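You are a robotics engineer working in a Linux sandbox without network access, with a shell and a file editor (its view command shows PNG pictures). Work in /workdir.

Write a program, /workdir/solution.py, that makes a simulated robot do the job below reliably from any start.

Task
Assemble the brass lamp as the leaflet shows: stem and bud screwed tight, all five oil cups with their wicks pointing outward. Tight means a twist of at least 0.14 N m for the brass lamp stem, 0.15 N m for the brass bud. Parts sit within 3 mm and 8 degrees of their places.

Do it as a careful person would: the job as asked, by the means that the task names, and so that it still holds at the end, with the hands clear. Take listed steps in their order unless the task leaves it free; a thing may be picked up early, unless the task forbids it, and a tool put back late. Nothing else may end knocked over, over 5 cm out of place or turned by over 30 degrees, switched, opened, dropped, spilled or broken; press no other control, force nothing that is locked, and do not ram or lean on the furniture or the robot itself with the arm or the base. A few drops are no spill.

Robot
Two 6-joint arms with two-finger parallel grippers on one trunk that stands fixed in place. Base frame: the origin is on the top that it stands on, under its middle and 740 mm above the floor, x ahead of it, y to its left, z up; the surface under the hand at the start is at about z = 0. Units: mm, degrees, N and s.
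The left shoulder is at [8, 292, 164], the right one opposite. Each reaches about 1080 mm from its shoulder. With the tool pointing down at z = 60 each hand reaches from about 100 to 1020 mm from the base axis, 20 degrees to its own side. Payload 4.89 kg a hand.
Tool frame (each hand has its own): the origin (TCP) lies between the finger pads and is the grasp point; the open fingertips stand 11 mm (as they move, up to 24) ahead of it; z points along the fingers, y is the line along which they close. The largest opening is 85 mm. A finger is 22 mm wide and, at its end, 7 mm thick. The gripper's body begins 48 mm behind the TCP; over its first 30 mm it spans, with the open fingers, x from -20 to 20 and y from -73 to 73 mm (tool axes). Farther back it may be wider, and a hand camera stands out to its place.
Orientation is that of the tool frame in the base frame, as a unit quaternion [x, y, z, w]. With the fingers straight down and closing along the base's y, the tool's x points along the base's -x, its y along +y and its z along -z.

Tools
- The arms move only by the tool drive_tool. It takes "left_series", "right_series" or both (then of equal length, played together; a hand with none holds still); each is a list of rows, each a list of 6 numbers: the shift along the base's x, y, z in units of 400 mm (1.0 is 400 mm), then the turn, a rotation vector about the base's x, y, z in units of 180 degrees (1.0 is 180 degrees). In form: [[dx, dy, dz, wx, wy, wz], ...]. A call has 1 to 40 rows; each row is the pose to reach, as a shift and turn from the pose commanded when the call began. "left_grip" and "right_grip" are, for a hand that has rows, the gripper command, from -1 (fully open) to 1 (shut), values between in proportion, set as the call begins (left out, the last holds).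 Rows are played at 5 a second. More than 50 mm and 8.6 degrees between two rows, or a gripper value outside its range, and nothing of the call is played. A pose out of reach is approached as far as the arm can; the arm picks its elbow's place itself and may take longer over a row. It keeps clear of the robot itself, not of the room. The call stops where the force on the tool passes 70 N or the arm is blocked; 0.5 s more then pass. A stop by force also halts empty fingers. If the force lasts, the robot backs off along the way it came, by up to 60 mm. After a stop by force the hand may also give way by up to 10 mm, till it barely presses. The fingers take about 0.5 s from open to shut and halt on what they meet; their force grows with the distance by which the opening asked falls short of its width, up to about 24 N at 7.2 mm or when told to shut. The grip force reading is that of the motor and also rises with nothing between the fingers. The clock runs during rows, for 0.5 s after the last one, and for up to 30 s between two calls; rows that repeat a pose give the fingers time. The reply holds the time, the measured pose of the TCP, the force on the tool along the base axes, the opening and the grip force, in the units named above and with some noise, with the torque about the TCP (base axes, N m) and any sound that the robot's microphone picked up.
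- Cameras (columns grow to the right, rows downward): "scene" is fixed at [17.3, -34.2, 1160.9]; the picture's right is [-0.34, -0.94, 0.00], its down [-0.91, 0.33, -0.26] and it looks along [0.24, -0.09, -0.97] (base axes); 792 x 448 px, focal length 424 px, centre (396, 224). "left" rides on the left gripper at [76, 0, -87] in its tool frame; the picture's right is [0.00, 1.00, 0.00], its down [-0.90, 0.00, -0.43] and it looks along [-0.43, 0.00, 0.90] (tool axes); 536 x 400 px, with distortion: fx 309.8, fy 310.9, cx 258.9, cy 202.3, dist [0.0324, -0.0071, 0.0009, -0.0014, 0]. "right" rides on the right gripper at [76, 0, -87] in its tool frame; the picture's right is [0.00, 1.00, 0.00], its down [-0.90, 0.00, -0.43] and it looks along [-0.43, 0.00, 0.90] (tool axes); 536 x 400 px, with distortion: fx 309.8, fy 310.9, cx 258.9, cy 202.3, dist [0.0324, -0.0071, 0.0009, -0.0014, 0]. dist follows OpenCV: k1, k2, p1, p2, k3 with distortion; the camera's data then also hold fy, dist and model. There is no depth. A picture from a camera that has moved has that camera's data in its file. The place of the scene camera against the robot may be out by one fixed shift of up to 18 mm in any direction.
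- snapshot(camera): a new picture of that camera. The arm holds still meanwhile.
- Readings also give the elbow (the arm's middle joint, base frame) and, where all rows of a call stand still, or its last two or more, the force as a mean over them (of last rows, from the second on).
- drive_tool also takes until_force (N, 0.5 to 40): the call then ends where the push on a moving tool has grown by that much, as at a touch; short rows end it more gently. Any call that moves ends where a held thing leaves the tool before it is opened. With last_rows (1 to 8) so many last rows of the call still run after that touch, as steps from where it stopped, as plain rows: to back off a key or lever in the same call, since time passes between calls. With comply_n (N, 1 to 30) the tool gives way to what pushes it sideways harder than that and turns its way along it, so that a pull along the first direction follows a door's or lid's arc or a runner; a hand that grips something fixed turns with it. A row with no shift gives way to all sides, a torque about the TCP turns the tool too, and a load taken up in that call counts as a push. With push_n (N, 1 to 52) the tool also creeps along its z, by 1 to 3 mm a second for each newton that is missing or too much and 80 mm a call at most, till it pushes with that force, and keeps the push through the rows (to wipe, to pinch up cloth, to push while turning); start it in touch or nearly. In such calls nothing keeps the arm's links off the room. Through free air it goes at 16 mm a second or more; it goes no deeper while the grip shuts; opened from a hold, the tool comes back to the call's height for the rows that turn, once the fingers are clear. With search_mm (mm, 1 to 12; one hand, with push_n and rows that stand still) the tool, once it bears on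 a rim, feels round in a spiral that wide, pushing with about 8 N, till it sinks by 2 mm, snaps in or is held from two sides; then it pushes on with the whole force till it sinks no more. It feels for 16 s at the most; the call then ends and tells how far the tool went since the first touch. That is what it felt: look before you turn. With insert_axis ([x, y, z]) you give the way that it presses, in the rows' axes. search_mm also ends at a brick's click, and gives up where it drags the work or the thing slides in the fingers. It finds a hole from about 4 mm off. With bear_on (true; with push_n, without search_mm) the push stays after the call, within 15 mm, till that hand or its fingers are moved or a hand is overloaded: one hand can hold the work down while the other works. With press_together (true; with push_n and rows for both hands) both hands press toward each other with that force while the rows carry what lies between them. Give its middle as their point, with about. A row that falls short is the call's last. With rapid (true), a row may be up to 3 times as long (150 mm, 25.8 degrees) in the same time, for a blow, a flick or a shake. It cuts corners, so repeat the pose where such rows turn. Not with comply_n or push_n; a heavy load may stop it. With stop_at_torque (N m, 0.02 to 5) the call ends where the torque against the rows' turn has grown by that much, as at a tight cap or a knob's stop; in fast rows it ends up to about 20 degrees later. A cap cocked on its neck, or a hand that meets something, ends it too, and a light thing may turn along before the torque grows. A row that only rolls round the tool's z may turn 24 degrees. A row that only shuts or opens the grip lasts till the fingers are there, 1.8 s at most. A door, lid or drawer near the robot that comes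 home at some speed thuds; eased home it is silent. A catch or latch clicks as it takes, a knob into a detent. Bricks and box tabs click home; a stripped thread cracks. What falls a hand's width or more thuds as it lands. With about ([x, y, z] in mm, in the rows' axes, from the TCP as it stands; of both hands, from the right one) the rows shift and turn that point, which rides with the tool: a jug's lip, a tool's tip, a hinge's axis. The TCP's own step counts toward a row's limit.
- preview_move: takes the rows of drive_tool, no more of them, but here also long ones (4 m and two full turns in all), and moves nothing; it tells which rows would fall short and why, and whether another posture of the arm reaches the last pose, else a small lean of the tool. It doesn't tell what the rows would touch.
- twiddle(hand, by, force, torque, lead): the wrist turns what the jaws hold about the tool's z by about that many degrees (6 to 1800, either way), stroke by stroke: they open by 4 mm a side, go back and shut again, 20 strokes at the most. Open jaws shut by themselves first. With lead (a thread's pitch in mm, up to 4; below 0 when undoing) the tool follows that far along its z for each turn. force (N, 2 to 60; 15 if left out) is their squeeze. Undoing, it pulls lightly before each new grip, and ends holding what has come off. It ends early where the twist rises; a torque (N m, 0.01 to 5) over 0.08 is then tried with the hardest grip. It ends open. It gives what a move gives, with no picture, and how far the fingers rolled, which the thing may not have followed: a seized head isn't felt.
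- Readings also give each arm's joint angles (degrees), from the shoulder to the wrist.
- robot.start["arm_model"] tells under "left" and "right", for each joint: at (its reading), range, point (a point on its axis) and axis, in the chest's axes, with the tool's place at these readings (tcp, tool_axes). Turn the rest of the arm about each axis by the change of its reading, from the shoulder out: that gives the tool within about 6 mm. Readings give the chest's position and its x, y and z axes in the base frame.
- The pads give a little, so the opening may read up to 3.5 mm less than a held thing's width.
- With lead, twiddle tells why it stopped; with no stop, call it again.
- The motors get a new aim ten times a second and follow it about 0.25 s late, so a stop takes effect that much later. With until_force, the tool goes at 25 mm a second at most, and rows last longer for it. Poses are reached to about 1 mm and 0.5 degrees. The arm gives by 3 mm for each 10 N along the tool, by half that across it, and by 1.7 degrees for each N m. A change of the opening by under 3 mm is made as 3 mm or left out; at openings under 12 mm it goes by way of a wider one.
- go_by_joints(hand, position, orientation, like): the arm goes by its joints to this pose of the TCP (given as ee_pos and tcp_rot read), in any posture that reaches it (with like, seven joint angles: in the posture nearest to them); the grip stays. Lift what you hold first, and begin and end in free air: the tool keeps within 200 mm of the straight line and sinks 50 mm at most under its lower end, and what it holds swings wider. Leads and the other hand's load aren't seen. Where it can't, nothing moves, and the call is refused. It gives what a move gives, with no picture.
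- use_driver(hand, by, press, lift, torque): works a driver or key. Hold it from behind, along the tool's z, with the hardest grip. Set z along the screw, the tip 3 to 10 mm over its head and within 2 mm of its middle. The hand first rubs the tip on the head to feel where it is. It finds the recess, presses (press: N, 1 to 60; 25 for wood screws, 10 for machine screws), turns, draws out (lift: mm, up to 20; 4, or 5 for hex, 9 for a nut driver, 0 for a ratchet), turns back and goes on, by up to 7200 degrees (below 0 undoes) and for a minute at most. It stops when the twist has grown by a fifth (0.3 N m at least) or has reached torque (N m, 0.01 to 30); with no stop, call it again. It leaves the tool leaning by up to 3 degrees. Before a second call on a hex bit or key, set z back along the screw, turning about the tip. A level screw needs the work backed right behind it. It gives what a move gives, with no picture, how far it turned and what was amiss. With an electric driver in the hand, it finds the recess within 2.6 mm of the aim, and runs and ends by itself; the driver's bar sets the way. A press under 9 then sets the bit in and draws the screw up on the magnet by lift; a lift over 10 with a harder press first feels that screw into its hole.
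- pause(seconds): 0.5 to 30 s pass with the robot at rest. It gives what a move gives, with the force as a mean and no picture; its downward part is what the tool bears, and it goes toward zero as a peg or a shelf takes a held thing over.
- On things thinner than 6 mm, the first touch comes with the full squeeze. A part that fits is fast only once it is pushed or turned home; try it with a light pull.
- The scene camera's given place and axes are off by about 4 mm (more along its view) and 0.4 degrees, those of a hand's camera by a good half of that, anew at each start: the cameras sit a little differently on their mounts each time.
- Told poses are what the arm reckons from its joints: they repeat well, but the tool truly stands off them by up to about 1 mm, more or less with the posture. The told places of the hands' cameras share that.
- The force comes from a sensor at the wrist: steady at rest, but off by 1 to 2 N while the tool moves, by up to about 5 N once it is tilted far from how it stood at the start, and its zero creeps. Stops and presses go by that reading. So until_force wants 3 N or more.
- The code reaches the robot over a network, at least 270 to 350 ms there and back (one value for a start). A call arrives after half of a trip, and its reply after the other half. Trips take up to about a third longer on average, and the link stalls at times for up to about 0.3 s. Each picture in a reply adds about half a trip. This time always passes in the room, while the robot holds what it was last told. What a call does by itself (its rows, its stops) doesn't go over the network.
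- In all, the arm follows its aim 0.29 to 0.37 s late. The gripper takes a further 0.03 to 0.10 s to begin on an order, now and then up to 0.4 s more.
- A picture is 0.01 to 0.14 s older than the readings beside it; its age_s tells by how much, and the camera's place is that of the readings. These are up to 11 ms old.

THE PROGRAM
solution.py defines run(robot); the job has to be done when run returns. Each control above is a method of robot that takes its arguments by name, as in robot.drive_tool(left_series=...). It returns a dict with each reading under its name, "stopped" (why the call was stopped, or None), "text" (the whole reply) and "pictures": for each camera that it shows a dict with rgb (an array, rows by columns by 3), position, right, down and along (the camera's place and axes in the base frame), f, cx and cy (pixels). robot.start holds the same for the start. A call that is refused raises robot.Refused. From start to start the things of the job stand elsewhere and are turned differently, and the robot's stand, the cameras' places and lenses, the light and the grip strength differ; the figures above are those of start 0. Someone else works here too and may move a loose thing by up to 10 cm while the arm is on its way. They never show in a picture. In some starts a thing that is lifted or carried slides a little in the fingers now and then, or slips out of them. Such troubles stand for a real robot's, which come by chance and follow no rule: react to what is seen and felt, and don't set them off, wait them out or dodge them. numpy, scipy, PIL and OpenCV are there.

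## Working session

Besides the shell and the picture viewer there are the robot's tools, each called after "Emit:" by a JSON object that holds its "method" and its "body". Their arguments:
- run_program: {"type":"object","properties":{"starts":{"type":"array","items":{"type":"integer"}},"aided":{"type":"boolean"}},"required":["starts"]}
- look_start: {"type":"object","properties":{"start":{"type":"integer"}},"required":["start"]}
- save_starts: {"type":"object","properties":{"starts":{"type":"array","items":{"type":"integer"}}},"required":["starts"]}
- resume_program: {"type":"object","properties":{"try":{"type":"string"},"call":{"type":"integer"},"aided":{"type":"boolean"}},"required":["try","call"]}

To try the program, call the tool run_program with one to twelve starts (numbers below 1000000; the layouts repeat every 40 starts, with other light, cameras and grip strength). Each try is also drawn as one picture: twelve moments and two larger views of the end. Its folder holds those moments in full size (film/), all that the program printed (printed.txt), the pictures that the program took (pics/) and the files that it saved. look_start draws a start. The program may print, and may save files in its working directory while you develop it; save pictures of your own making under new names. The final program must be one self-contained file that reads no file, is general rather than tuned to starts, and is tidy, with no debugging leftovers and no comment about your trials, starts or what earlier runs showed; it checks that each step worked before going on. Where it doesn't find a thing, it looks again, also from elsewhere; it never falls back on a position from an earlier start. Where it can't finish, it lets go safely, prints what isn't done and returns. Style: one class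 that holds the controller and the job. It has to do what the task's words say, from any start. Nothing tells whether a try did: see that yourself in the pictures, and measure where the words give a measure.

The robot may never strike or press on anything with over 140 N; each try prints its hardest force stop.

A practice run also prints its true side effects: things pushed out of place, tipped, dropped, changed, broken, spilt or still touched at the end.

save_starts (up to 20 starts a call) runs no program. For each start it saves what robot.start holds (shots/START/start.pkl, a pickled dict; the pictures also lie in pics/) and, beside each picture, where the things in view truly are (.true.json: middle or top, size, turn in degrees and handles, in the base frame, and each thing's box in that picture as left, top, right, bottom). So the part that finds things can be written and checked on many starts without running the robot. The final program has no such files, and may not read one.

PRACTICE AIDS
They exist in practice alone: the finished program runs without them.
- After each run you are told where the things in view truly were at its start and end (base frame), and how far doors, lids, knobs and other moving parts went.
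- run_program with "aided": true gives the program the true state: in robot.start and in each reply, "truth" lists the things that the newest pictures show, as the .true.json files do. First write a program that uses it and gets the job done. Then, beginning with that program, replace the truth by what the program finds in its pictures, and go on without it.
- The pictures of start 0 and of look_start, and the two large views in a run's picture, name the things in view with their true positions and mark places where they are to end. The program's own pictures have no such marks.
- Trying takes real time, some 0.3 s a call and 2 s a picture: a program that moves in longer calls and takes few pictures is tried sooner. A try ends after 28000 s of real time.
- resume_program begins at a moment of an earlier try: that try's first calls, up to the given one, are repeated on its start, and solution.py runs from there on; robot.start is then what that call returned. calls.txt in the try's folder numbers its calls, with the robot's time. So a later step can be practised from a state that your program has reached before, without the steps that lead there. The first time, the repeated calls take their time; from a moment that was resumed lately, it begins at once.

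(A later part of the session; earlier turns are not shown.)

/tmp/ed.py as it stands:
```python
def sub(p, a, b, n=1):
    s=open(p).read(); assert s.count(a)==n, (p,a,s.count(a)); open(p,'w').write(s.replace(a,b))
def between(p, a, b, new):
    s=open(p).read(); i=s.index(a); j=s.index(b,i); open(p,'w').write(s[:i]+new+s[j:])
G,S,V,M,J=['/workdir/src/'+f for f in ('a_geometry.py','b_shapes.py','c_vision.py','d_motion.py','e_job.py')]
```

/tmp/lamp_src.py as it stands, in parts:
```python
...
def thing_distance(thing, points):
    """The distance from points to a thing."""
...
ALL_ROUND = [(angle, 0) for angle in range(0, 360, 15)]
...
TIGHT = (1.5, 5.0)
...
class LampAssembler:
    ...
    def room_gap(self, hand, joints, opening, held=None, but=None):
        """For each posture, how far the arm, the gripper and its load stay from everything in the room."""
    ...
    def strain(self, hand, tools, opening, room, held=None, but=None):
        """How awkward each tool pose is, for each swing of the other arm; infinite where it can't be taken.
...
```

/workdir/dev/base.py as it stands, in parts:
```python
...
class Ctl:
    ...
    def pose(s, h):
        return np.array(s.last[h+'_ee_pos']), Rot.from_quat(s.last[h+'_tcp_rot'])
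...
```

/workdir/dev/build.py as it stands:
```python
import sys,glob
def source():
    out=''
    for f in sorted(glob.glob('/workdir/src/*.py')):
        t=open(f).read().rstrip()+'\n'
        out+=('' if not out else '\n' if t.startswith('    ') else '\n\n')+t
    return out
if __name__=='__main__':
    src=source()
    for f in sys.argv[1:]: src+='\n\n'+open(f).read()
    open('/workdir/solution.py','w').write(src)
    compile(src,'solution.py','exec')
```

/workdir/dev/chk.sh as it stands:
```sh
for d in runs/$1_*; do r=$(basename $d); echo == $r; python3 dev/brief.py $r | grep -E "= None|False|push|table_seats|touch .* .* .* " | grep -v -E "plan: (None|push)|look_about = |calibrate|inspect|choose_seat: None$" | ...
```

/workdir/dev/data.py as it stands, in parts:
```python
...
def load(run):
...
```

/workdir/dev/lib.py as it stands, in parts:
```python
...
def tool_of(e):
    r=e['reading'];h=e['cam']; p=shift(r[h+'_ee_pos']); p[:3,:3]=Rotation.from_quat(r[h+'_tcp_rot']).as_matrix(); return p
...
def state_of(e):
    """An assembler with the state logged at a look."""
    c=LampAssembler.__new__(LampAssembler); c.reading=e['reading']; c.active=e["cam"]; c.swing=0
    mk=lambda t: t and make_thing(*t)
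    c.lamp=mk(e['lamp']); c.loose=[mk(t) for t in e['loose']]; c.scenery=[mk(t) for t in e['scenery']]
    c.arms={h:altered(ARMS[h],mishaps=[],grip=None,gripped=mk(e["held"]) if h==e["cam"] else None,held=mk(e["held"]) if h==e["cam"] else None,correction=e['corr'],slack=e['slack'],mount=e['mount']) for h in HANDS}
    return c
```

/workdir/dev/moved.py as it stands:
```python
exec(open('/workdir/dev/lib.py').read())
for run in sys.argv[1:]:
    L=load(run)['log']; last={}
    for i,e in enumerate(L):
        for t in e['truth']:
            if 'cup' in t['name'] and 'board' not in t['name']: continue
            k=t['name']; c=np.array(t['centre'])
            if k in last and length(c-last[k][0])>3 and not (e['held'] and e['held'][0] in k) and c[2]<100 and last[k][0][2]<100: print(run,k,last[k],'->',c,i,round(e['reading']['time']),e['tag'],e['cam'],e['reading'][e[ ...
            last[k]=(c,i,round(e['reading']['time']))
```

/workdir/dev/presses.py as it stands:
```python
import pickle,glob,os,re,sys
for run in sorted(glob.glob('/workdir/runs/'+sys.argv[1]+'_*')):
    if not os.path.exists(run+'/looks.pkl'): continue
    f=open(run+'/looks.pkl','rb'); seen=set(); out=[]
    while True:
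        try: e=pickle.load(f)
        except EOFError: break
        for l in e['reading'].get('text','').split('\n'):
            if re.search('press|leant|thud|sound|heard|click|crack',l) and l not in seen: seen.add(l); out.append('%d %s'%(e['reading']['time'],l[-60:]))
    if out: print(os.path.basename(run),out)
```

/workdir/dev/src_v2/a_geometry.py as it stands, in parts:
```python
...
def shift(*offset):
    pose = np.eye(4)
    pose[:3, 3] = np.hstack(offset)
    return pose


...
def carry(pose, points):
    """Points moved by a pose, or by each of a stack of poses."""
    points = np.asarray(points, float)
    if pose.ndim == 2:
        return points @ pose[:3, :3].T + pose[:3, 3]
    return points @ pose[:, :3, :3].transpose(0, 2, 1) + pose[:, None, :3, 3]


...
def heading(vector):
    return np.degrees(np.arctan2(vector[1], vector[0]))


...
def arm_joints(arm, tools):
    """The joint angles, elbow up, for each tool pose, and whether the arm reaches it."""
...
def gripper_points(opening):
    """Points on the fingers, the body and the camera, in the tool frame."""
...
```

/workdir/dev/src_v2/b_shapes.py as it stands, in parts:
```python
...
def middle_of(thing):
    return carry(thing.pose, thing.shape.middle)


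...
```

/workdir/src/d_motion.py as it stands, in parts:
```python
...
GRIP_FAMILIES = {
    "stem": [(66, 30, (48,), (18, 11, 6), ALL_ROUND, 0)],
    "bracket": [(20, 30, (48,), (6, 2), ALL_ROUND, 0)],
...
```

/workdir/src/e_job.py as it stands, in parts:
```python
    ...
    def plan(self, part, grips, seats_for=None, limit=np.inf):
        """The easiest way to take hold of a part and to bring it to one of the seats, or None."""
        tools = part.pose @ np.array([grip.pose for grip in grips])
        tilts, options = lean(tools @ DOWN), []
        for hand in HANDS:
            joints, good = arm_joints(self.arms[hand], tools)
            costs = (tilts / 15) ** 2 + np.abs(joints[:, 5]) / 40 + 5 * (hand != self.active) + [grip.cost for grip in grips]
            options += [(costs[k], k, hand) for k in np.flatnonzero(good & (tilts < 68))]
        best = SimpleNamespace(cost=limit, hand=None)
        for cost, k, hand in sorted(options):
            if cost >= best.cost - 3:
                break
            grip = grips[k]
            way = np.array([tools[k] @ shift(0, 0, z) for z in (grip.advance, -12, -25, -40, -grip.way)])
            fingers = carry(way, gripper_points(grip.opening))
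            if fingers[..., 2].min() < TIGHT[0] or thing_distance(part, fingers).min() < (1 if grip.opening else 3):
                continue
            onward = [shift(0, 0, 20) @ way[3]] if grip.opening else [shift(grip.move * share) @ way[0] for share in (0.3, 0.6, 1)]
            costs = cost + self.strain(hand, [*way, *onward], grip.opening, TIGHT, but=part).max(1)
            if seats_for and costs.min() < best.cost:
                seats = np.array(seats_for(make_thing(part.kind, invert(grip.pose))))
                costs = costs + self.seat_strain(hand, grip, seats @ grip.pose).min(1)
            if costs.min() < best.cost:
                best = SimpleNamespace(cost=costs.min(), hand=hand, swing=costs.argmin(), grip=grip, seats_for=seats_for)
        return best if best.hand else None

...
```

```bash
cd /workdir; cat src/a_geometry.py | sed -n 95,207p; cat > /tmp/a4.py <<'E'
exec(open('/workdir/dev/lib.py').read())
L=load('027_start41')['log']
for i,e in enumerate(L):
    if 690<e['reading']['time']<725 and e['tag']=='reach_for':
        c=state_of(e); T=tool_of(e); print(i,e['reading']['time'],T[:3,3],T[:3,2],T[:3,0],'lamp',c.lamp.pose[:3,3],heading(c.lamp.pose[:3,0]),c.lamp.kind)
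        tgt=np.array([248.3,-49.3,90.6]) if e['reading']['time']<710 else np.array([247.6,-48.4,90.2])
        T2=T.copy(); T2[:3,3]=tgt
        for d in (0,10,20,30,40,50,60):
            T3=T2@shift(0,0,d)
            P=gripper_points(58); D=thing_distance(c.lamp,carry(T3,P)); k=D.argmin()
            j=arm_joints(c.arms['right'],T3[None])[0]
            print(d,D.min().round(1),P[k],carry(T3,P)[k],c.room_gap('right',j,58,None,c.loose[0]))
E
python3 /tmp/a4.py
```

```text
# ---------------------------------------------------------------- the arms

UPPER_ARM, FOREARM, WRIST, TOOL = 425.0, 392.0, 100.0, 242.0
SHOULDER_OFFSET, FOREARM_OFFSET, WRIST_OFFSET = 138.0, 7.0, 134.0
JOINT_RANGE = np.array([[-165, 165], [-90, 107], [14, 158], [-60, 268], [15, 165], [-170, 170]])


def arm_points(arm, joints):
    """The joints' places and the tool's pose for each row of six joint angles."""
    swing, shoulder, elbow, pitch, yaw, roll = np.radians(np.atleast_2d(joints)).T[:, :, None]
    ahead = np.cos(swing) * X + arm.side * np.sin(swing) * Y
    aside = arm.side * np.cross(Z, ahead)
    slope = shoulder + elbow - pitch
    wrist_axis = np.cos(slope) * ahead - np.sin(slope) * Z
    tool_z = np.cos(yaw) * aside - np.sin(yaw) * (np.sin(slope) * ahead + np.cos(slope) * Z)
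    tool_x = -np.cos(roll) * wrist_axis - arm.side * np.sin(roll) * np.cross(tool_z, wrist_axis)
    upper = UPPER_ARM * (np.sin(shoulder) * ahead + np.cos(shoulder) * Z)
    fore = FOREARM * (np.sin(shoulder + elbow) * ahead + np.cos(shoulder + elbow) * Z)
    at = SimpleNamespace(aside=aside, wrist_axis=wrist_axis, tool_z=tool_z)
    at.base = arm.base + 0 * ahead
    at.shoulder = at.base + SHOULDER_OFFSET * aside
    at.upper_end = at.shoulder + upper
    at.elbow = at.base + upper + FOREARM_OFFSET * aside
    at.fore_end = at.elbow + fore
    at.wrist = at.base + upper + fore + WRIST_OFFSET * aside
    at.flange = at.wrist + WRIST * wrist_axis
    at.tool = np.tile(np.eye(4), (len(ahead), 1, 1))
    at.tool[:, :3] = np.stack([tool_x, np.cross(tool_z, tool_x), tool_z, at.flange + TOOL * tool_z], -1)
    return at


def arm_joints(arm, tools):
    """The joint angles, elbow up, for each tool pose, and whether the arm reaches it."""
    tools = np.asarray(tools).reshape(-1, 4, 4)
    tool_x, tool_z = tools[:, :3, 0], tools[:, :3, 2]
    flange = tools[:, :3, 3] - TOOL * tool_z - arm.base
    radius = length(flange[:, :2])
    swing = arm.side * np.arctan2(flange[:, 1], flange[:, 0]) - np.arcsin(np.minimum(WRIST_OFFSET / radius, 1))
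    ahead = np.cos(swing)[:, None] * X + arm.side * np.sin(swing)[:, None] * Y
    yaw = np.arccos(np.clip((tool_z * arm.side * np.cross(Z, ahead)).sum(1), -1, 1))
    slope = np.arctan2(-(tool_z * ahead).sum(1), -tool_z[:, 2])
    wrist_axis = np.cos(slope)[:, None] * ahead - np.sin(slope)[:, None] * Z
    wrist = flange - WRIST * wrist_axis
    out, up = (wrist * ahead).sum(1), wrist[:, 2]
    bend = (out ** 2 + up ** 2 - UPPER_ARM ** 2 - FOREARM ** 2) / (2 * UPPER_ARM * FOREARM)
    elbow = np.arccos(np.clip(bend, -1, 1))
    shoulder = np.arctan2(out, up) - np.arctan2(FOREARM * np.sin(elbow), UPPER_ARM + FOREARM * np.cos(elbow))
    roll = arm.side * np.arctan2(-(np.cross(wrist_axis, tool_x) * tool_z).sum(1), -(wrist_axis * tool_x).sum(1))
    joints = np.degrees(np.stack([swing, shoulder, elbow, shoulder + elbow - slope, yaw, roll], 1))
    joints[:, 0] = wrap(joints[:, 0])
    within = ((joints > JOINT_RANGE[:, 0]) & (joints < JOINT_RANGE[:, 1])).all(1)
    return joints, within & (radius > WRIST_OFFSET + 25)


def arm_links(at):
    """The links as capsules (end, end, radius), from the base out to the gripper's body."""
    return [(at.base - 170 * Z, at.base - 130 * Z, 74), (at.base - 100 * Z, at.base + 20 * Z, 60),
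            (at.base + 38 * at.aside, at.shoulder + 20 * at.aside, 60), (at.shoulder, at.upper_end, 50),
            (at.elbow + 20 * at.aside, at.upper_end + 9 * at.aside, 55), (at.elbow, at.fore_end, 40),
            (at.fore_end - 20 * at.aside, at.wrist, 42), (at.wrist - 20 * at.wrist_axis, at.flange, 42),
            (at.flange - 20 * at.tool_z, at.flange + (TOOL - 100) * at.tool_z, 42)]


def capsule_distance(points, start, end, radius):
    line = end - start
    share = np.clip(((points - start) * line).sum(-1) / (line * line).sum(-1), 0, 1)
    return length(points - start - share[..., None] * line) - radius


def box_distance(points, low, high):
    beyond = np.maximum(np.asarray(low) - points, points - np.asarray(high))
    return length(np.maximum(beyond, 0)) + np.minimum(beyond.max(-1), 0)


MAST = [(np.array([0.0, 0, 0]), np.array([0.0, 0, 60]), 48),
        (np.array([-90.0, 0, 120]), np.array([30.0, 0, 125]), 28),
        (np.array([-15.0, 0, 125]), np.array([-140.0, 0, 1000]), 22),
        (np.array([-140.0, 0, 1050]), np.array([30.0, 0, 1100]), 90)]


# ---------------------------------------------------------------- the gripper

FULL_OPENING = 85.0


def fingertip(opening):
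    """How far the fingertips stand ahead of the TCP."""
    return np.interp(opening, [0, 26, 42, 60, 72, 85], [24.0, 23.6, 22.1, 18.6, 15.3, 10.9])


def finger_blocks(opening):
    """The corners of convex blocks that make up the two fingers, in the tool frame."""
    tip, half = fingertip(opening), opening / 2
    sections = [(tip, 7, half, half + 7), (tip - 4, 11, half, half + 7), (tip - 8, 11, half, half + 10),
                (tip - 24, 11, half, half + 14), (tip - 38, 14, half, half + 22),
                (tip - 48, 19, half + 2, half + 31), (-62, 20, 14, 63 + 0.12 * opening)]
    rings = [[(sx * x, y, z) for sx in (-1, 1) for y in (inner, outer)] for z, x, inner, outer in sections]
    return [np.array(near + far) * (1, side, 1) for side in (-1, 1) for near, far in zip(rings, rings[1:])]


@functools.cache
def gripper_points(opening):
    """Points on the fingers, the body and the camera, in the tool frame."""
    points = []
    for block in finger_blocks(opening):
        step = 6 if block[0, 2] > 0 else 13
        for ring in np.linspace(block[:4], block[4:], int((block[0, 2] - block[4, 2]) / step) + 1, endpoint=False):
            points.append(resample(ring[[0, 1, 3, 2, 0]], step + 2)[:-1])
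    points.append(grid((-20, 0, 20), (-28, -14, 0, 14, 28), (-48,)))
    points.append(grid((-20, 0, 20), (-70, -45, 45, 70), (-80,)))
    points.append([(x, y, z) for x, z in ((52, -92), (76, -80), (100, -69), (112, -95), (90, -125), (60, -135))
                   for y in (-24, 0, 24)])
    return np.vstack(points)
51 698.5 [247.8 -48.8  92.4] [-0.23 -0.3  -0.93] [-0.97  0.01  0.23] lamp [286.82 109.18  -0.25] 35.30187309166865 (('foot', 0), ('stem', 0), ('bracket', 0), ('bud', 0))
0 3.4 [  0.  70. -80.] [262.38  41.64 143.82] [3.36]
10 0.0 [  0.  70. -80.] [260.12  38.61 134.56] [0.]
20 5.0 [  0.  70. -80.] [257.86  35.58 125.3 ] [5.04]
30 14.4 [  0.  70. -80.] [255.6   32.55 116.05] [12.94]
40 22.8 [  0.  70. -80.] [253.33  29.52 106.79] [13.88]
50 33.0 [  0.  70. -80.] [251.07  26.49  97.53] [13.69]
60 42.0 [  0.  70. -80.] [248.81  23.46  88.27] [5.12]
54 717.2 [248.6 -48.4  91.4] [-0.22 -0.32 -0.92] [ 0.97 -0.02 -0.22] lamp [286.82 109.18  -0.25] 35.30187309166865 (('foot', 0), ('stem', 0), ('bracket', 0), ('bud', 0))
0 1.7 [  0. -70. -80.] [261.48  43.37 142.02] [1.68]
10 0.0 [  0. -70. -80.] [259.29  40.19 132.8 ] [0.]
20 4.8 [  0. -70. -80.] [257.1   37.02 123.57] [4.75]
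30 15.5 [  0. -70. -80.] [254.91  33.84 114.35] [11.62]
40 23.9 [  0. -70. -80.] [252.72  30.66 105.12] [11.06]
50 34.2 [  0. -70. -80.] [250.52  27.49  95.9 ] [11.16]
60 43.2 [  0. -70. -80.] [248.33  24.31  86.67] [4.45]
```

```bash
cd /workdir; grep -h -E "set_jaws \(\w+, 0\).* op (29|30|28|27)\.[0-9]" runs/02[0-9]*/trace.txt | awk '$1<230' | sed 's/.*| //' | awk '{print $3}' | tr '\n' ' '; echo; grep -h "w30 op48 lamp_seats" runs/02[0-9]*/trace.txt | grep "plan ()" | awk '$1<230' | sed 's/.*pitch//' | awk '{print $1}' | sort | uniq -c; sed -n 1,138p src/b_shapes.py | head -75
```

```text
90.8] 91.9] 91.2] 91.6] 91.2] 91.4] 90.8] 91.7] 91.3] 91.0] 90.9] 91.3] 90.3] 89.8] 90.9] 91.0] 91.1] 91.0] 91.8] 91.2] 91.2] 90.7] 91.2] 90.9] 90.3] 91.4] 
     26 15
      2 30
# ---------------------------------------------------------------- the shapes of things
# A part's z runs up its axis from its lowest point; a cup's spout and one arm of the bracket point along x.
# The lamp, as far as it is built, is one thing: its kind is a tuple of places, each (kind of part, socket).

BRASS, WOOD, WHITE = 0.53, 0.2, 0.0
SEAT_HEIGHTS = {"foot": 0.0, "stem": 36.0, "bracket": 121.0, "bud": 147.0, "cup": 130.0}
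SOCKET_CIRCLE = 68.0
BOARD_SIZE, BOARD_TOP = (280, 240), 20.0
LEAFLET_SIZE, LEAFLET_DEPTH = (326, 420), 193.0
LEAFLET_FACE = turn(Y, -54) @ shift(LEAFLET_SIZE[0] / 2, 0, 0)
PROFILES = {
    "foot": [(0, 0), (74, 0), (74, 4.4), (73, 6.4), (71, 7.6), (66, 8), (64.5, 10.3), (61, 13), (50, 19.4), (34, 22.5), (32, 27),
             (19, 32.5), (19, 36), (4, 36), (4, 46), (3, 47), (0, 47)],
    "stem": [(0, 0), (16, 0), (16, 5), (12, 9.2), (12, 14), (8, 19), (8, 26.3), (13, 30.2), (8, 34.5), (9, 42.5), (14.7, 49.5),
             (14.7, 73.5), (9.4, 77.8), (14, 81.4), (14, 85), (4.9, 85), (4.9, 109.8), (4, 110.4), (4, 119.2), (3, 120.8),
             (0, 120.8)],
    "hub": [(5.3, 13), (5.3, 0), (15, 0), (15, 10), (14.8, 24.3), (14.1, 26), (5.3, 26), (5.3, 13)],
    "socket": [(0, 3), (2.8, 3.4), (8.4, 8.3), (8.4, 20), (4.2, 20), (4.2, 9), (0, 9)],
    "arm": [(13, 0, 6.1), (26, 0, 8.7), (42, 0, 4.5), (53, 0, 5.9), (61.3, 0, 12)],
    "bud": [(0, 0), (12, 0), (12, 3.1), (8.8, 6.3), (8.9, 9.1), (13.2, 15), (13.1, 25.6), (8.4, 34.4), (3.8, 40), (1.2, 45.6),
            (0, 45.6)],
    "cup": [(0, 0), (3, 0), (3.9, 1), (3.9, 11.2), (8, 11.2), (16.2, 14.5), (20, 18.7), (21.1, 29.2), (19.4, 29.2),
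            (18.4, 20.3), (12, 16), (0, 15)],
    "spout": [(0, 9), (8, 6.8), (16, 4.3), (24, 1.4), (32, 0)],
    "wick": [(-7.9, 3.8, 17.9), (11.2, -0.1, 20.2), (31.1, 0, 32.4)],
}
RADII = {"arm": 2.75, "wick": 1.65}
SPINS = {"cup": 360, "bracket": 72}


def lathe(profile, swell=lambda radius, height, angle: 0):
    """A surface of revolution, as rings of points."""
    radius, height = resample(profile, 4).T[:, :, None]
    angle = np.linspace(-np.pi, np.pi, 4 * int(radius.max() ** 0.5 * 3.4), endpoint=False)
    radius = radius + swell(radius, height, angle)
    return np.stack(np.broadcast_arrays(radius * np.cos(angle), radius * np.sin(angle), height), -1)


def rod(path, radius):
    """A round rod along a path, as rings of points."""
    path = resample(path, 3)
    across = unit(np.cross(Y, np.gradient(path, axis=0)))
    angle = np.linspace(0, 2 * np.pi, 16, endpoint=False)[:, None]
    rings = path[:, None] + radius * (np.cos(angle) * across[:, None] + np.sin(angle) * Y)
    return np.concatenate([0 * rings[:1] + path[0], rings, 0 * rings[:1] + path[-1]])


def slab(width, depth, thickness):
    outline = resample(np.array([(1, -1), (1, 1), (-1, 1), (-1, -1), (1, -1)]) * (width / 2, depth / 2), 8)[:-1]
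    return np.array([np.insert(outline * scale, 2, z, axis=1) for scale, z in ((0, 0), (1, 0), (1, thickness), (0, thickness))])


def spout(radius, height, angle):
    return np.interp(np.degrees(np.abs(angle)), *np.transpose(PROFILES["spout"])) \
        * np.clip((height - 19) / 10.2, 0, 1) * np.clip((radius - 12) / 6, 0, 1)


def mesh_edges(rings, colour):
    """Each edge of a mesh as a row: middle, direction, the normals of its two faces, colour."""
    beside = np.roll(rings, -1, 1)
    normals = unit(np.cross(beside[:-1] - rings[1:], beside[1:] - rings[:-1]))
    groups = [(rings[1:-1], beside[1:-1], normals[:-1], normals[1:]), (rings[:-1], rings[1:], np.roll(normals, 1, 1), normals)]
    return np.vstack([np.concatenate([(a + b) / 2, b - a, first, second, 0 * a[..., :1] + colour], -1).reshape(-1, 13)
                      for a, b, first, second in groups])


def mesh_skin(rings, step):
    """Points that cover a mesh."""
    rings = np.concatenate([rings, rings[:, :1]], 1)
    around = int(length(np.diff(rings, axis=1)).max() / step + 1) * (rings.shape[1] - 1)
    bands = np.vstack([np.linspace(a, b, int(length(b - a).max() / step) + 2) for a, b in zip(rings, rings[1:])])
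    return ndimage.zoom(bands, (1, around / rings.shape[1], 1), order=1).reshape(-1, 3)


def distances_from(solid):
```

```bash
cd /workdir; python3 - <<'E'
exec(open('/tmp/ed.py').read())
sub(M,'"stem": [(66, 30, (48,), (18, 11, 6), ALL_ROUND, 0)]','"stem": [(66, 30, (48,), (11, 6), ALL_ROUND, 0)]')
sub(J,'for z in (grip.advance, -12, -25, -40, -grip.way)])','for z in (grip.advance, -12, -25, -37, -49, -grip.way)])')
sub(J,'''            costs = cost + self.strain(hand, [*way, *onward], grip.opening, TIGHT, but=part).max(1)
''','''            cost += 2 * max(10 - thing_distance(self.lamp, fingers).min(), 0) * (middle_of(part)[2] < 90)
            costs = cost + self.strain(hand, [*way, *onward], grip.opening, TIGHT, but=part).max(1)
''')
E
cat dev/plantest.py; sed -n 75,138p src/b_shapes.py
```

```text
exec(open('/workdir/dev/lib.py').read())
import resource
LAY=pickle.load(open('/workdir/dev/layouts.pkl','rb'))
rng=np.random.default_rng(int(sys.argv[2]) if len(sys.argv)>2 else 0)
def world(s):
    st=pickle.load(open(f'/workdir/shots/{s}/start.pkl','rb'))
    c=LampAssembler(SimpleNamespace(start=st))
    T=[(t,from_truth(t)) for t in LAY[s]]
    c.scenery=[u for t,u in T if u.kind in('board','leaflet')]
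    c.lamp=[u for t,u in T if isinstance(u.kind,tuple)][0]
    for t,u in T:
        if u.kind=='cup' and t['tilt']>5:
            for _ in range(200):
                P=turn(Z,rng.uniform(0,360))@turn(Y,47)@turn(Z,rng.uniform(0,360))@shift(0,0,-14.6)
                P[2,3]-=carry(P,u.shape.points)[:,2].min(); u.pose=shift(t['centre'][:2],0)@P
                if min(thing_distance(b,carry(u.pose,u.shape.points)).min() for b in c.scenery)>0: break
    c.loose=[u for t,u in T if u.kind in PARTS]
    return c
if __name__=='__main__':
  W={s:world(s) for s in eval(sys.argv[1])}; out={s:[] for s in W}
  for step,kind in enumerate(PARTS):
    for s,c in W.items():
        parts=sorted([p for p in c.loose if p.kind==kind],key=lambda p:length(middle_of(p)-c.lamp.pose[:3,3]))
        if not parts: continue
        p=parts[0]; t0=time.time(); G=grips_for(kind); pl=c.plan(p,G,c.lamp_seats,120); note=''
        if not pl or pl.cost>70:
            note=' DIRECT %s'%(pl and round(pl.cost)); pl=c.plan(p,G,c.table_seats,pl.cost-30 if pl else np.inf) or pl
        dt=time.time()-t0
        if not pl: print(s,kind,np.round(middle_of(p)),'lean %.0f'%lean(p.pose),'NO PLAN',note,'%.1fs'%dt,flush=True)
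        elif pl.cost>60 or note: print(s,kind,np.round(middle_of(p)),'lean %.0f'%lean(p.pose),pl.hand,'sw',pl.swing,'cost %.0f pitch %d tilt %.0f w %d op %d'%(pl.cost,pl.grip.pitch,lean(p.pose@pl.grip.pose@DOWN),pl.grip.width,pl.grip.opening),pl.seats_for.__name__,note,'%.1fs'%dt,flush=True)
        c.loose=[q for q in c.loose if q is not p]
        c.lamp=make_thing(c.lamp.kind+((kind,max(step-3,0)),),shift(c.lamp.pose[:3,3])@turn(Z,180))
        if pl: c.active=pl.hand
  print(resource.getrusage(0).ru_maxrss/1e3,'MB')
def distances_from(solid):
    """For each cell of a block, how many cells away the nearest solid one is."""
    nearest = ndimage.distance_transform_edt(~solid, return_distances=False, return_indices=True)
    return np.sqrt(sum((found - own).astype(np.float32) ** 2 for found, own in zip(nearest, np.indices(solid.shape, np.int32, True))))


def make_shape(meshes, step, spin):
    """Edges, surface points and a distance table of a thing that looks alike after a turn by spin."""
    skin = np.vstack([mesh_skin(rings, step) for rings, _ in meshes])
    edges = np.vstack([mesh_edges(rings, colour) for rings, colour in meshes])
    cell, corner = 1.4 * step, skin.min(0) - 30
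    solid = np.zeros(np.ceil((skin.max(0) + 30 - corner) / cell).astype(int), bool)
    solid[tuple(np.round((skin - corner) / cell).astype(int).T)] = True
    table = distances_from(ndimage.binary_fill_holes(solid)) * cell
    middle = np.array([0, 0, skin[:, 2].max() / 2])
    return SimpleNamespace(
        skin=skin, step=step, edges=edges, table=table.astype(np.float16), cell=cell, corner=corner, spin=spin,
        middle=middle, size=length(skin - middle).max(), colour=meshes[0][1],
        points=skin[np.unique(np.round(skin / 4).astype(int) @ (1, 1 << 12, 1 << 24), return_index=True)[1]])


def seat_of(kind, socket):
    """The pose of a part in the lamp's frame."""
    return turn(Z, 72 * socket) @ shift(SOCKET_CIRCLE * (kind == "cup"), 0, SEAT_HEIGHTS[kind])


def meshes_of(kind):
    if isinstance(kind, tuple):
        return [(carry(seat_of(*place), rings), colour) for place in kind for rings, colour in meshes_of(place[0])]
    if kind == "cup":
        return [(lathe(PROFILES["cup"], spout), BRASS), (rod(PROFILES["wick"], RADII["wick"]), WHITE)]
    if kind == "bracket":
        arm = [rod(PROFILES["arm"], RADII["arm"]), lathe(PROFILES["socket"]) + SOCKET_CIRCLE * X]
        return [(lathe(PROFILES["hub"]), BRASS)] + [(carry(turn(Z, 72 * k), rings), BRASS) for k in range(5) for rings in arm]
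    if kind == "board":
        return [(slab(*BOARD_SIZE, BOARD_TOP), WOOD)]
    if kind == "leaflet":
        return [(carry(LEAFLET_FACE, slab(*LEAFLET_SIZE, 1)), WHITE)]
    return [(lathe(PROFILES[kind]), BRASS)]


@functools.lru_cache(9)
def shape_of(kind):
    if isinstance(kind, tuple):
        return make_shape(meshes_of(kind), 1.2, max(SPINS.get(part, 0) for part, _ in kind))
    return make_shape(meshes_of(kind), {"bracket": 0.8, "board": 2.0, "leaflet": 4.0}.get(kind, 0.6), SPINS.get(kind, 0))


def make_thing(kind, pose):
    return SimpleNamespace(kind=kind, pose=pose, shape=shape_of(kind))


def middle_of(thing):
    return carry(thing.pose, thing.shape.middle)


def thing_distance(thing, points):
    """The distance from points to a thing."""
    shape = thing.shape
    cells = (carry(invert(thing.pose), points) - shape.corner) / shape.cell
    nearest = np.clip(cells, 0, np.array(shape.table.shape) - 1)
    distance = shape.table[tuple(np.moveaxis(np.round(nearest).astype(int), -1, 0))].astype(float)
    beyond = length(cells - nearest) * shape.cell
    return np.sqrt(distance ** 2 + beyond * (beyond + 1.7 * np.minimum(distance, 35)))
```

```bash
cd /workdir; python3 - <<'E'
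exec(open('/tmp/ed.py').read())
sub(J," * (middle_of(part)[2] < 90)","")
E
(python3 dev/plantest.py "range(0,20)" > /tmp/p1.txt &  python3 dev/plantest.py "range(20,40)" > /tmp/p2.txt; wait); cat /tmp/p1.txt /tmp/p2.txt | cut -c1-140; python3 dev/build.py dev/trace.py
```

```text
14 cup [130. -23.  17.] lean 0 left sw 0 cost 62 pitch 60 tilt 60 w 51 op 66 lamp_seats  9.6s
15 cup [ 301. -176.   13.] lean 47 NO PLAN  DIRECT None 1.7s
7 cup [ 331. -172.   13.] lean 47 NO PLAN  DIRECT None 1.4s
8 cup [ 163. -331.   14.] lean 47 NO PLAN  DIRECT None 1.0s
18 cup [ 493. -292.   13.] lean 47 right sw 0 cost 51 pitch -45 tilt 15 w 42 op 58 table_seats  DIRECT None 2.8s
2 cup [ 296. -454.   13.] lean 47 NO PLAN  DIRECT None 0.6s
17 cup [ 161. -355.   14.] lean 47 left sw 0 cost 81 pitch 15 tilt 32 w 42 op 51 lamp_seats  DIRECT 81 1.5s
396.604 MB
30 cup [388. -61.  14.] lean 47 NO PLAN  DIRECT None 2.7s
37 cup [406. -74.  14.] lean 47 left sw 0 cost 58 pitch 60 tilt 25 w 42 op 58 table_seats  DIRECT None 0.9s
25 cup [ 166. -258.   14.] lean 47 left sw 1 cost 62 pitch -45 tilt 17 w 42 op 58 lamp_seats  0.4s
37 cup [ 86. -25.  17.] lean 0 left sw 0 cost 73 pitch -30 tilt 30 w 42 op 58 lamp_seats  DIRECT 73 16.3s
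24 cup [ 170. -351.   17.] lean 0 left sw 0 cost 68 pitch -15 tilt 15 w 51 op 66 lamp_seats  3.9s
21 cup [ 206. -216.   13.] lean 47 NO PLAN  DIRECT None 0.9s
22 cup [ 179. -472.   14.] lean 47 right sw 0 cost 98 pitch 75 tilt 34 w 42 op 51 table_seats  DIRECT None 1.2s
28 cup [ 162. -517.   13.] lean 47 NO PLAN  DIRECT None 0.5s
38 cup [ 161. -288.   14.] lean 47 left sw 1 cost 78 pitch 30 tilt 24 w 51 op 66 lamp_seats  DIRECT 78 0.6s
39 cup [ 491. -366.   13.] lean 47 NO PLAN  DIRECT None 1.0s
20 cup [ 176. -364.   13.] lean 47 right sw 0 cost 149 pitch 90 tilt 43 w 51 op 66 table_seats  DIRECT None 0.8s
33 cup [ 493. -293.   13.] lean 47 NO PLAN  DIRECT None 1.1s
36 cup [ 501. -387.   13.] lean 47 NO PLAN  DIRECT None 0.5s
418.468 MB
```

Emit:
{"method": "run_program", "body": {"starts": [63,65,66,67,69,70,71], "aided": true}}

```text
start 63: the program ran to its end; ended at 1365 s after 463 calls; force stops 0; side effects: none; picture: runs/030_start63/film.png
truly, at the start (base frame, mm): brass lamp foot middle [321.0, 76.0, 24.0], turned -74.0 degrees; five-armed brass bracket middle [365.0, 325.0, 33.0], turned -95.0 degrees; brass oil cup middle [176.0, 107.0, 15.0], turned 71.0 degrees; brass oil cup middle [271.0, -337.0, 15.0], turned 161.0 degrees; brass oil cup middle [300.0, -186.0, 24.0], turned -97.0 degrees; brass oil cup middle [456.0, -305.0, 9.0], turned 77.0 degrees; brass oil cup middle [392.0, -63.0, 12.0], turned -71.0 degrees; brass lamp stem middle [235.0, 267.0, 80.0], turned -95.0 degrees; brass bud middle [246.0, 377.0, 42.0], turned -95.0 degrees; brass lamp leaflet middle [610.0, 64.0, 133.0], turned -92.0 degrees; oil cup board middle [302.0, -206.0, 10.0], turned -97.0 degrees; stem board middle [326.0, 329.0, 16.0],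 turned -95.0 degrees
truly, at the end (base frame, mm): brass lamp foot middle [320.0, 77.0, 24.0], turned -75.0 degrees; five-armed brass bracket middle [319.0, 83.0, 134.0], turned -162.0 degrees; brass oil cup middle [380.0, 35.0, 145.0], turned 54.0 degrees; brass oil cup middle [298.0, 147.0, 145.0], turned -161.0 degrees; brass oil cup middle [299.0, 8.0, 145.0], turned -18.0 degrees; brass oil cup middle [379.0, 120.0, 145.0], turned 126.0 degrees; brass oil cup middle [248.0, 77.0, 145.0], turned -91.0 degrees; brass lamp stem middle [320.0, 77.0, 96.0], turned -120.0 degrees; brass bud middle [320.0, 77.0, 169.0], turned -140.0 degrees
The lamp is assembled.
cpu 129 s, 550 MB, 105 looks

start 65: the program ran to its end; ended at 1137 s after 335 calls; force stops 0; side effects: none; picture: runs/030_start65/film.png
truly, at the start (base frame, mm): brass lamp foot middle [278.0, -10.0, 24.0], turned -57.0 degrees; five-armed brass bracket middle [344.0, 344.0, 33.0], turned -89.0 degrees; brass oil cup middle [463.0, -406.0, 15.0], turned -2.0 degrees; brass oil cup middle [167.0, -257.0, 9.0], turned -157.0 degrees; brass oil cup middle [321.0, -242.0, 24.0], turned -88.0 degrees; brass oil cup middle [489.0, -239.0, 9.0], turned 67.0 degrees; brass oil cup middle [168.0, -366.0, 9.0], turned -111.0 degrees; brass lamp stem middle [221.0, 272.0, 80.0], turned -89.0 degrees; brass bud middle [219.0, 382.0, 42.0], turned -89.0 degrees; brass lamp leaflet middle [601.0, 48.0, 133.0], turned -88.0 degrees; oil cup board middle [326.0, -262.0, 10.0], turned -88.0 degrees
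truly, at the end (base frame, mm): brass lamp foot middle [277.0, -9.0, 24.0], turned -59.0 degrees; five-armed brass bracket middle [276.0, -3.0, 134.0], turned -162.0 degrees; brass oil cup middle [337.0, -51.0, 145.0], turned 54.0 degrees; brass oil cup middle [205.0, -9.0, 145.0], turned -90.0 degrees; brass oil cup middle [256.0, -78.0, 145.0], turned -18.0 degrees; brass oil cup middle [336.0, 33.0, 145.0], turned 125.0 degrees; brass oil cup middle [255.0, 60.0, 145.0], turned -162.0 degrees; brass lamp stem middle [277.0, -9.0, 96.0], turned -122.0 degrees; brass bud middle [277.0, -9.0, 169.0], turned -124.0 degrees
The lamp is assembled.
cpu 139 s, 545 MB, 99 looks

start 66: the program ran to its end; ended at 1336 s after 394 calls; force stops 0; side effects: none; picture: runs/030_start66/film.png
truly, at the start (base frame, mm): brass lamp foot middle [287.0, -25.0, 24.0], turned -84.0 degrees; five-armed brass bracket middle [331.0, 249.0, 33.0], turned -96.0 degrees; brass oil cup middle [132.0, -94.0, 15.0], turned -179.0 degrees; brass oil cup middle [316.0, -297.0, 24.0], turned -94.0 degrees; brass oil cup middle [417.0, 19.0, 15.0], turned 52.0 degrees; brass oil cup middle [308.0, -168.0, 11.0], turned 106.0 degrees; brass lamp stem middle [201.0, 191.0, 80.0], turned -96.0 degrees; brass bud middle [211.0, 301.0, 42.0], turned -96.0 degrees; brass lamp leaflet middle [604.0, -16.0, 133.0], turned -88.0 degrees; oil cup board middle [319.0, -318.0, 10.0], turned -94.0 degrees; stem board middle [292.0, 253.0, 16.0], turned -96.0 degrees
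truly, at the end (base frame, mm): brass lamp foot middle [286.0, -25.0, 24.0], turned -96.0 degrees; five-armed brass bracket middle [284.0, -19.0, 134.0], turned -163.0 degrees; brass oil cup middle [264.0, 45.0, 145.0], turned -163.0 degrees; brass oil cup middle [213.0, -23.0, 145.0], turned -91.0 degrees; brass oil cup middle [262.0, -93.0, 145.0], turned -16.0 degrees; brass oil cup middle [344.0, -69.0, 145.0], turned 53.0 degrees; brass oil cup middle [345.0, 17.0, 145.0], turned 124.0 degrees; brass lamp stem middle [286.0, -25.0, 96.0], turned -135.0 degrees; brass bud middle [286.0, -25.0, 169.0], turned -152.0 degrees
The lamp is assembled.
cpu 155 s, 533 MB, 106 looks

start 67: the program ran to its end; ended at 1054 s after 312 calls; force stops 0; side effects: none; picture: runs/030_start67/film.png
truly, at the start (base frame, mm): brass lamp foot middle [288.0, -32.0, 24.0], turned -89.0 degrees; five-armed brass bracket middle [354.0, 278.0, 33.0], turned -93.0 degrees; brass oil cup middle [420.0, -91.0, 15.0], turned 24.0 degrees; brass oil cup middle [512.0, -378.0, 15.0], turned 50.0 degrees; brass oil cup middle [325.0, -295.0, 24.0], turned -90.0 degrees; brass oil cup middle [424.0, -163.0, 9.0], turned -135.0 degrees; brass oil cup middle [129.0, -221.0, 15.0], turned -131.0 degrees; brass lamp stem middle [227.0, 215.0, 80.0], turned -93.0 degrees; brass bud middle [232.0, 324.0, 42.0], turned -93.0 degrees; brass lamp leaflet middle [612.0, -14.0, 133.0], turned -90.0 degrees
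truly, at the end (base frame, mm): brass lamp foot middle [287.0, -30.0, 24.0], turned -101.0 degrees; five-armed brass bracket middle [285.0, -24.0, 134.0], turned -165.0 degrees; brass oil cup middle [344.0, -75.0, 145.0], turned 52.0 degrees; brass oil cup middle [268.0, 39.0, 145.0], turned -163.0 degrees; brass oil cup middle [261.0, -97.0, 145.0], turned -21.0 degrees; brass oil cup middle [214.0, -27.0, 145.0], turned -93.0 degrees; brass oil cup middle [347.0, 10.0, 145.0], turned 124.0 degrees; brass lamp stem middle [287.0, -30.0, 96.0], turned -136.0 degrees; brass bud middle [287.0, -30.0, 169.0], turned 176.0 degrees
The lamp is assembled.
cpu 121 s, 544 MB, 87 looks

start 69: the program ran to its end; ended at 1123 s after 349 calls; force stops 0; side effects: none; picture: runs/030_start69/film.png
truly, at the start (base frame, mm): brass lamp foot middle [306.0, 29.0, 24.0], turned -104.0 degrees; five-armed brass bracket middle [349.0, 330.0, 33.0], turned -83.0 degrees; brass oil cup middle [214.0, -228.0, 24.0], turned -83.0 degrees; brass oil cup middle [625.0, -256.0, 15.0], turned -111.0 degrees; brass oil cup middle [305.0, -266.0, 24.0], turned -83.0 degrees; brass oil cup middle [95.0, -54.0, 15.0], turned 174.0 degrees; brass lamp stem middle [234.0, 246.0, 80.0], turned -83.0 degrees; brass bud middle [221.0, 355.0, 42.0], turned -83.0 degrees; brass lamp leaflet middle [600.0, 3.0, 133.0], turned -90.0 degrees
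truly, at the end (base frame, mm): brass lamp foot middle [304.0, 31.0, 24.0], turned -113.0 degrees; five-armed brass bracket middle [302.0, 37.0, 134.0], turned -163.0 degrees; brass oil cup middle [362.0, -13.0, 145.0], turned 53.0 degrees; brass oil cup middle [363.0, 72.0, 145.0], turned 125.0 degrees; brass oil cup middle [282.0, 100.0, 145.0], turned -163.0 degrees; brass lamp stem middle [304.0, 31.0, 96.0], turned -127.0 degrees; brass bud middle [304.0, 31.0, 169.0], turned 173.0 degrees
truly, parts that move: brown carton front bottom flap turns from 90 (shut) to 0 (open) degrees: 0 at the start, 0 to 0 on the way, 0 at the end; brown carton left bottom flap turns from 90 (shut) to 0 (open) degrees: 0 at the start, 0 to 0 on the way, 0 at the end; brown carton left wall turns from 90 (shut) to 0 (open) degrees: 2 at the start, 2 to 2 on the way, 2 at the end; brown carton left top flap turns from 90 (shut) to 0 (open) degrees: 0 at the start, 0 to 0 on the way, 0 at the end
The lamp is assembled.
cpu 142 s, 551 MB, 109 looks

start 70: the program ran to its end; ended at 966 s after 280 calls; force stops 0; side effects: none; picture: runs/030_start70/film.png
truly, at the start (base frame, mm): brass lamp foot middle [307.0, 76.0, 24.0], turned -120.0 degrees; five-armed brass bracket middle [339.0, 398.0, 33.0], turned -82.0 degrees; brass oil cup middle [169.0, -118.0, 12.0], turned 19.0 degrees; brass oil cup middle [389.0, -62.0, 11.0], turned 102.0 degrees; brass oil cup middle [328.0, -185.0, 24.0], turned -89.0 degrees; brass oil cup middle [148.0, -14.0, 15.0], turned -145.0 degrees; brass oil cup middle [171.0, -205.0, 15.0], turned 92.0 degrees; brass lamp stem middle [225.0, 312.0, 80.0], turned -82.0 degrees; brass bud middle [210.0, 421.0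, 42.0], turned -82.0 degrees; brass lamp leaflet middle [600.0, 51.0, 133.0], turned -92.0 degrees; stem board middle [300.0, 393.0, 16.0], turned -82.0 degrees; oil cup board middle [333.0, -205.0, 10.0], turned -89.0 degrees
truly, at the end (base frame, mm): brass lamp foot middle [305.0, 79.0, 24.0], turned -127.0 degrees; five-armed brass bracket middle [303.0, 85.0, 134.0], turned -164.0 degrees; brass oil cup middle [280.0, 11.0, 145.0], turned -20.0 degrees; brass oil cup middle [365.0, 119.0, 145.0], turned 123.0 degrees; brass oil cup middle [361.0, 34.0, 145.0], turned 51.0 degrees; brass oil cup middle [233.0, 82.0, 145.0], turned -92.0 degrees; brass oil cup middle [285.0, 148.0, 145.0], turned -164.0 degrees; brass lamp stem middle [305.0, 79.0, 96.0], turned -134.0 degrees; brass bud middle [305.0, 79.0, 169.0], turned -164.0 degrees
The lamp is assembled.
cpu 120 s, 532 MB, 87 looks

start 71: the program ran to its end; ended at 1070 s after 317 calls; force stops 0; side effects: none; picture: runs/030_start71/film.png
truly, at the start (base frame, mm): brass lamp foot middle [285.0, 89.0, 24.0], turned -106.0 degrees; five-armed brass bracket middle [335.0, 390.0, 33.0], turned -86.0 degrees; brass oil cup middle [351.0, -45.0, 15.0], turned 103.0 degrees; brass oil cup middle [325.0, -195.0, 24.0], turned -90.0 degrees; brass oil cup middle [433.0, -12.0, 15.0], turned -124.0 degrees; brass oil cup middle [576.0, -198.0, 15.0], turned 148.0 degrees; brass lamp stem middle [216.0, 312.0, 80.0], turned -86.0 degrees; brass bud middle [208.0, 422.0, 42.0], turned -86.0 degrees; brass lamp leaflet middle [587.0, 86.0, 133.0], turned -90.0 degrees; oil cup board middle [330.0, -215.0, 10.0], turned -90.0 degrees
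truly, at the end (base frame, mm): brass lamp foot middle [283.0, 91.0, 24.0], turned -118.0 degrees; five-armed brass bracket middle [281.0, 97.0, 134.0], turned -164.0 degrees; brass oil cup middle [342.0, 132.0, 145.0], turned 124.0 degrees; brass oil cup middle [262.0, 162.0, 145.0], turned -164.0 degrees; brass oil cup middle [258.0, 24.0, 145.0], turned -18.0 degrees; brass oil cup middle [209.0, 94.0, 145.0], turned -92.0 degrees; brass oil cup middle [339.0, 47.0, 145.0], turned 53.0 degrees; brass lamp stem middle [283.0, 91.0, 96.0], turned -123.0 degrees; brass bud middle [283.0, 91.0, 169.0], turned 105.0 degrees
The lamp is assembled.
cpu 125 s, 534 MB, 87 looks
```

```bash
cd /workdir; bash dev/chk.sh 030 30
```

```text
== 030_start63
396 insert = True  touch 181.4 181.8 172.1 158.4
445 play (left, [10]) = False | [255.4, 367.0, 113.6] F [0.6, 0.1, 0.7] op 0.0 e tool; the commanded pose is now the measured one
445 pick = False
453 examine = None
540 insert = True  touch 192.5 192.4 192.4 192.7 191.5 187.9
1016 insert = False  touch 174.1 174.2 174.4 174.3 174.2 174.2 ..18
1096 insert = False  touch 174.3 174.3 174.5 174.4 174.1 174.4 ..18
1172 insert = False  touch 174.1 174.1 174.4 174.3 174.3 174.2 ..17
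1175 put_on_lamp = False
1322 insert = True  touch 177.7 177.2 176.3 167.6
== 030_start65
836 insert = True  touch 177.3 176.3 176.1 175.7 176.5 175.7 ..7
859 plan: plan(left sw0 cost 147 pitch -60 w42 op58 table_seats)
859 > push cup[180.6 -368.2 0.3] L47.9 Y137.2 <truth [168.0, -366.0, 9.0] tilt 47>
902 push = True
988 plan: plan(left sw1 cost 140 pitch 60 w42 op51 table_seats)
988 > push cup[164. -330.1 1.5] L47.2 Y148.2 <truth [151.0, -324.0, 9.0] tilt 47>
1032 push = True
== 030_start66
405 insert = True  touch 181.3 180.0 180.9 182.2 158.1
839 insert = True  touch 177.7 176.8 177.1 177.1 178.9 178.0 ..8
940 plan: plan(right sw0 cost 163 pitch 90 w42 op51 table_seats)
940 > push cup[169.2 -343.1 1.4] L47.4 Y-19.9 <truth [161.0, -343.0, 15.0] tilt 47>
986 push = True
1003 plan: plan(left sw1 cost 84 pitch 45 w42 op51 table_seats)
1029 play (left, [17]) = False | [133.5, -292.2, 39.9] F [-0.7, -1.1, 0.7] op 51.2
1031 reach_for = False
1031 pick = False
1066 plan: plan(left sw0 cost 111 pitch -75 w42 op51 table_seats)
1092 play (left, [16]) = False | [152.4, -299.1, 57.0] F [-2.3, -0.1, -0.2] op 51.2
1094 reach_for = False
1094 pick = False
1112 plan: plan(left sw1 cost 114 pitch 75 w42 op51 table_seats)
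1128 play (left, [17]) = False | [144.0, -298.2, 36.9] F [-1.8, -1.1, -0.4] op 51.2
1130 reach_for = False
1130 pick = False
1164 plan: plan(left sw0 cost 141 pitch 105 w42 op51 table_seats)
== 030_start67
405 insert = True  touch 180.6 180.7 172.4 170.0 158.0
492 insert = True  touch 189.3 189.4 189.9 190.1 185.7
716 insert = True  touch 172.0 171.8 172.0 173.9 163.0
874 insert = True  touch 171.1 171.4 172.9 171.0 173.1 173.1 ..7
== 030_start69
781 insert = True  touch 177.8 178.6 178.3 178.5 167.5
865 > push cup[407.1 -400.5 1.9] L47.3 Y41.6 <truth [419.0, -404.0, 11.0] tilt 47>
912 push = True
940 play (right, [11]) = False | [424.0, -458.4, 73.7] F [-0.9, 2.1, -1.4] op 7.0 e tool; the commanded pose is now the measured o
948 pick = False  touch 55.4
957 examine = None
1000 play (right, [10]) = False | [436.4, -395.9, 61.4] F [0.4, -1.3, 0.8] op 0.0 e tool; the commanded pose is now the measured o
1000 pick = False
1008 examine = None
== 030_start70
460 insert = True  touch 186.3 186.5 187.4 182.8
== 030_start71
417 insert = True  touch 181.9 182.9 179.4 182.6 182.1 182.5 ..9
840 insert = True  touch 177.8 178.4 178.5 176.5 176.3 178.5 ..9
919 insert = True  touch 173.1 171.8 171.3 162.5
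030_start63 n4 t705 0,0,0 | end (0, 0, 0)
030_start65 n4 t626 0,0,0 | end (0, 0, 0)
030_start66 n4 t628 -1,0,0 | end (-1, 0, 0)
030_start67 n3 t647 -2,-,- | n4 t658 -2,0,0 | end (-2, 0, 0)
030_start69 n4 t599 -1,0,0 | end (-1, 0, 0)
030_start70 n3 t610 -2,-,- | n4 t621 -2,0,0 | end (-2, 0, 0)
030_start71 n4 t638 -1,0,0 | end (-1, 0, 0)
030_start63 brass bud (array([246., 377.,  42.]), 35, 432) -> [279. 340.  33.] 36 447 look_round left [252.4, 373.5, 184.4]
030_start70 brass lamp foot (array([306.,  76.,  24.]), 22, 186) -> [305.  79.  24.] 23 326 look_round left [300.7, 87.8, 205.7]
```

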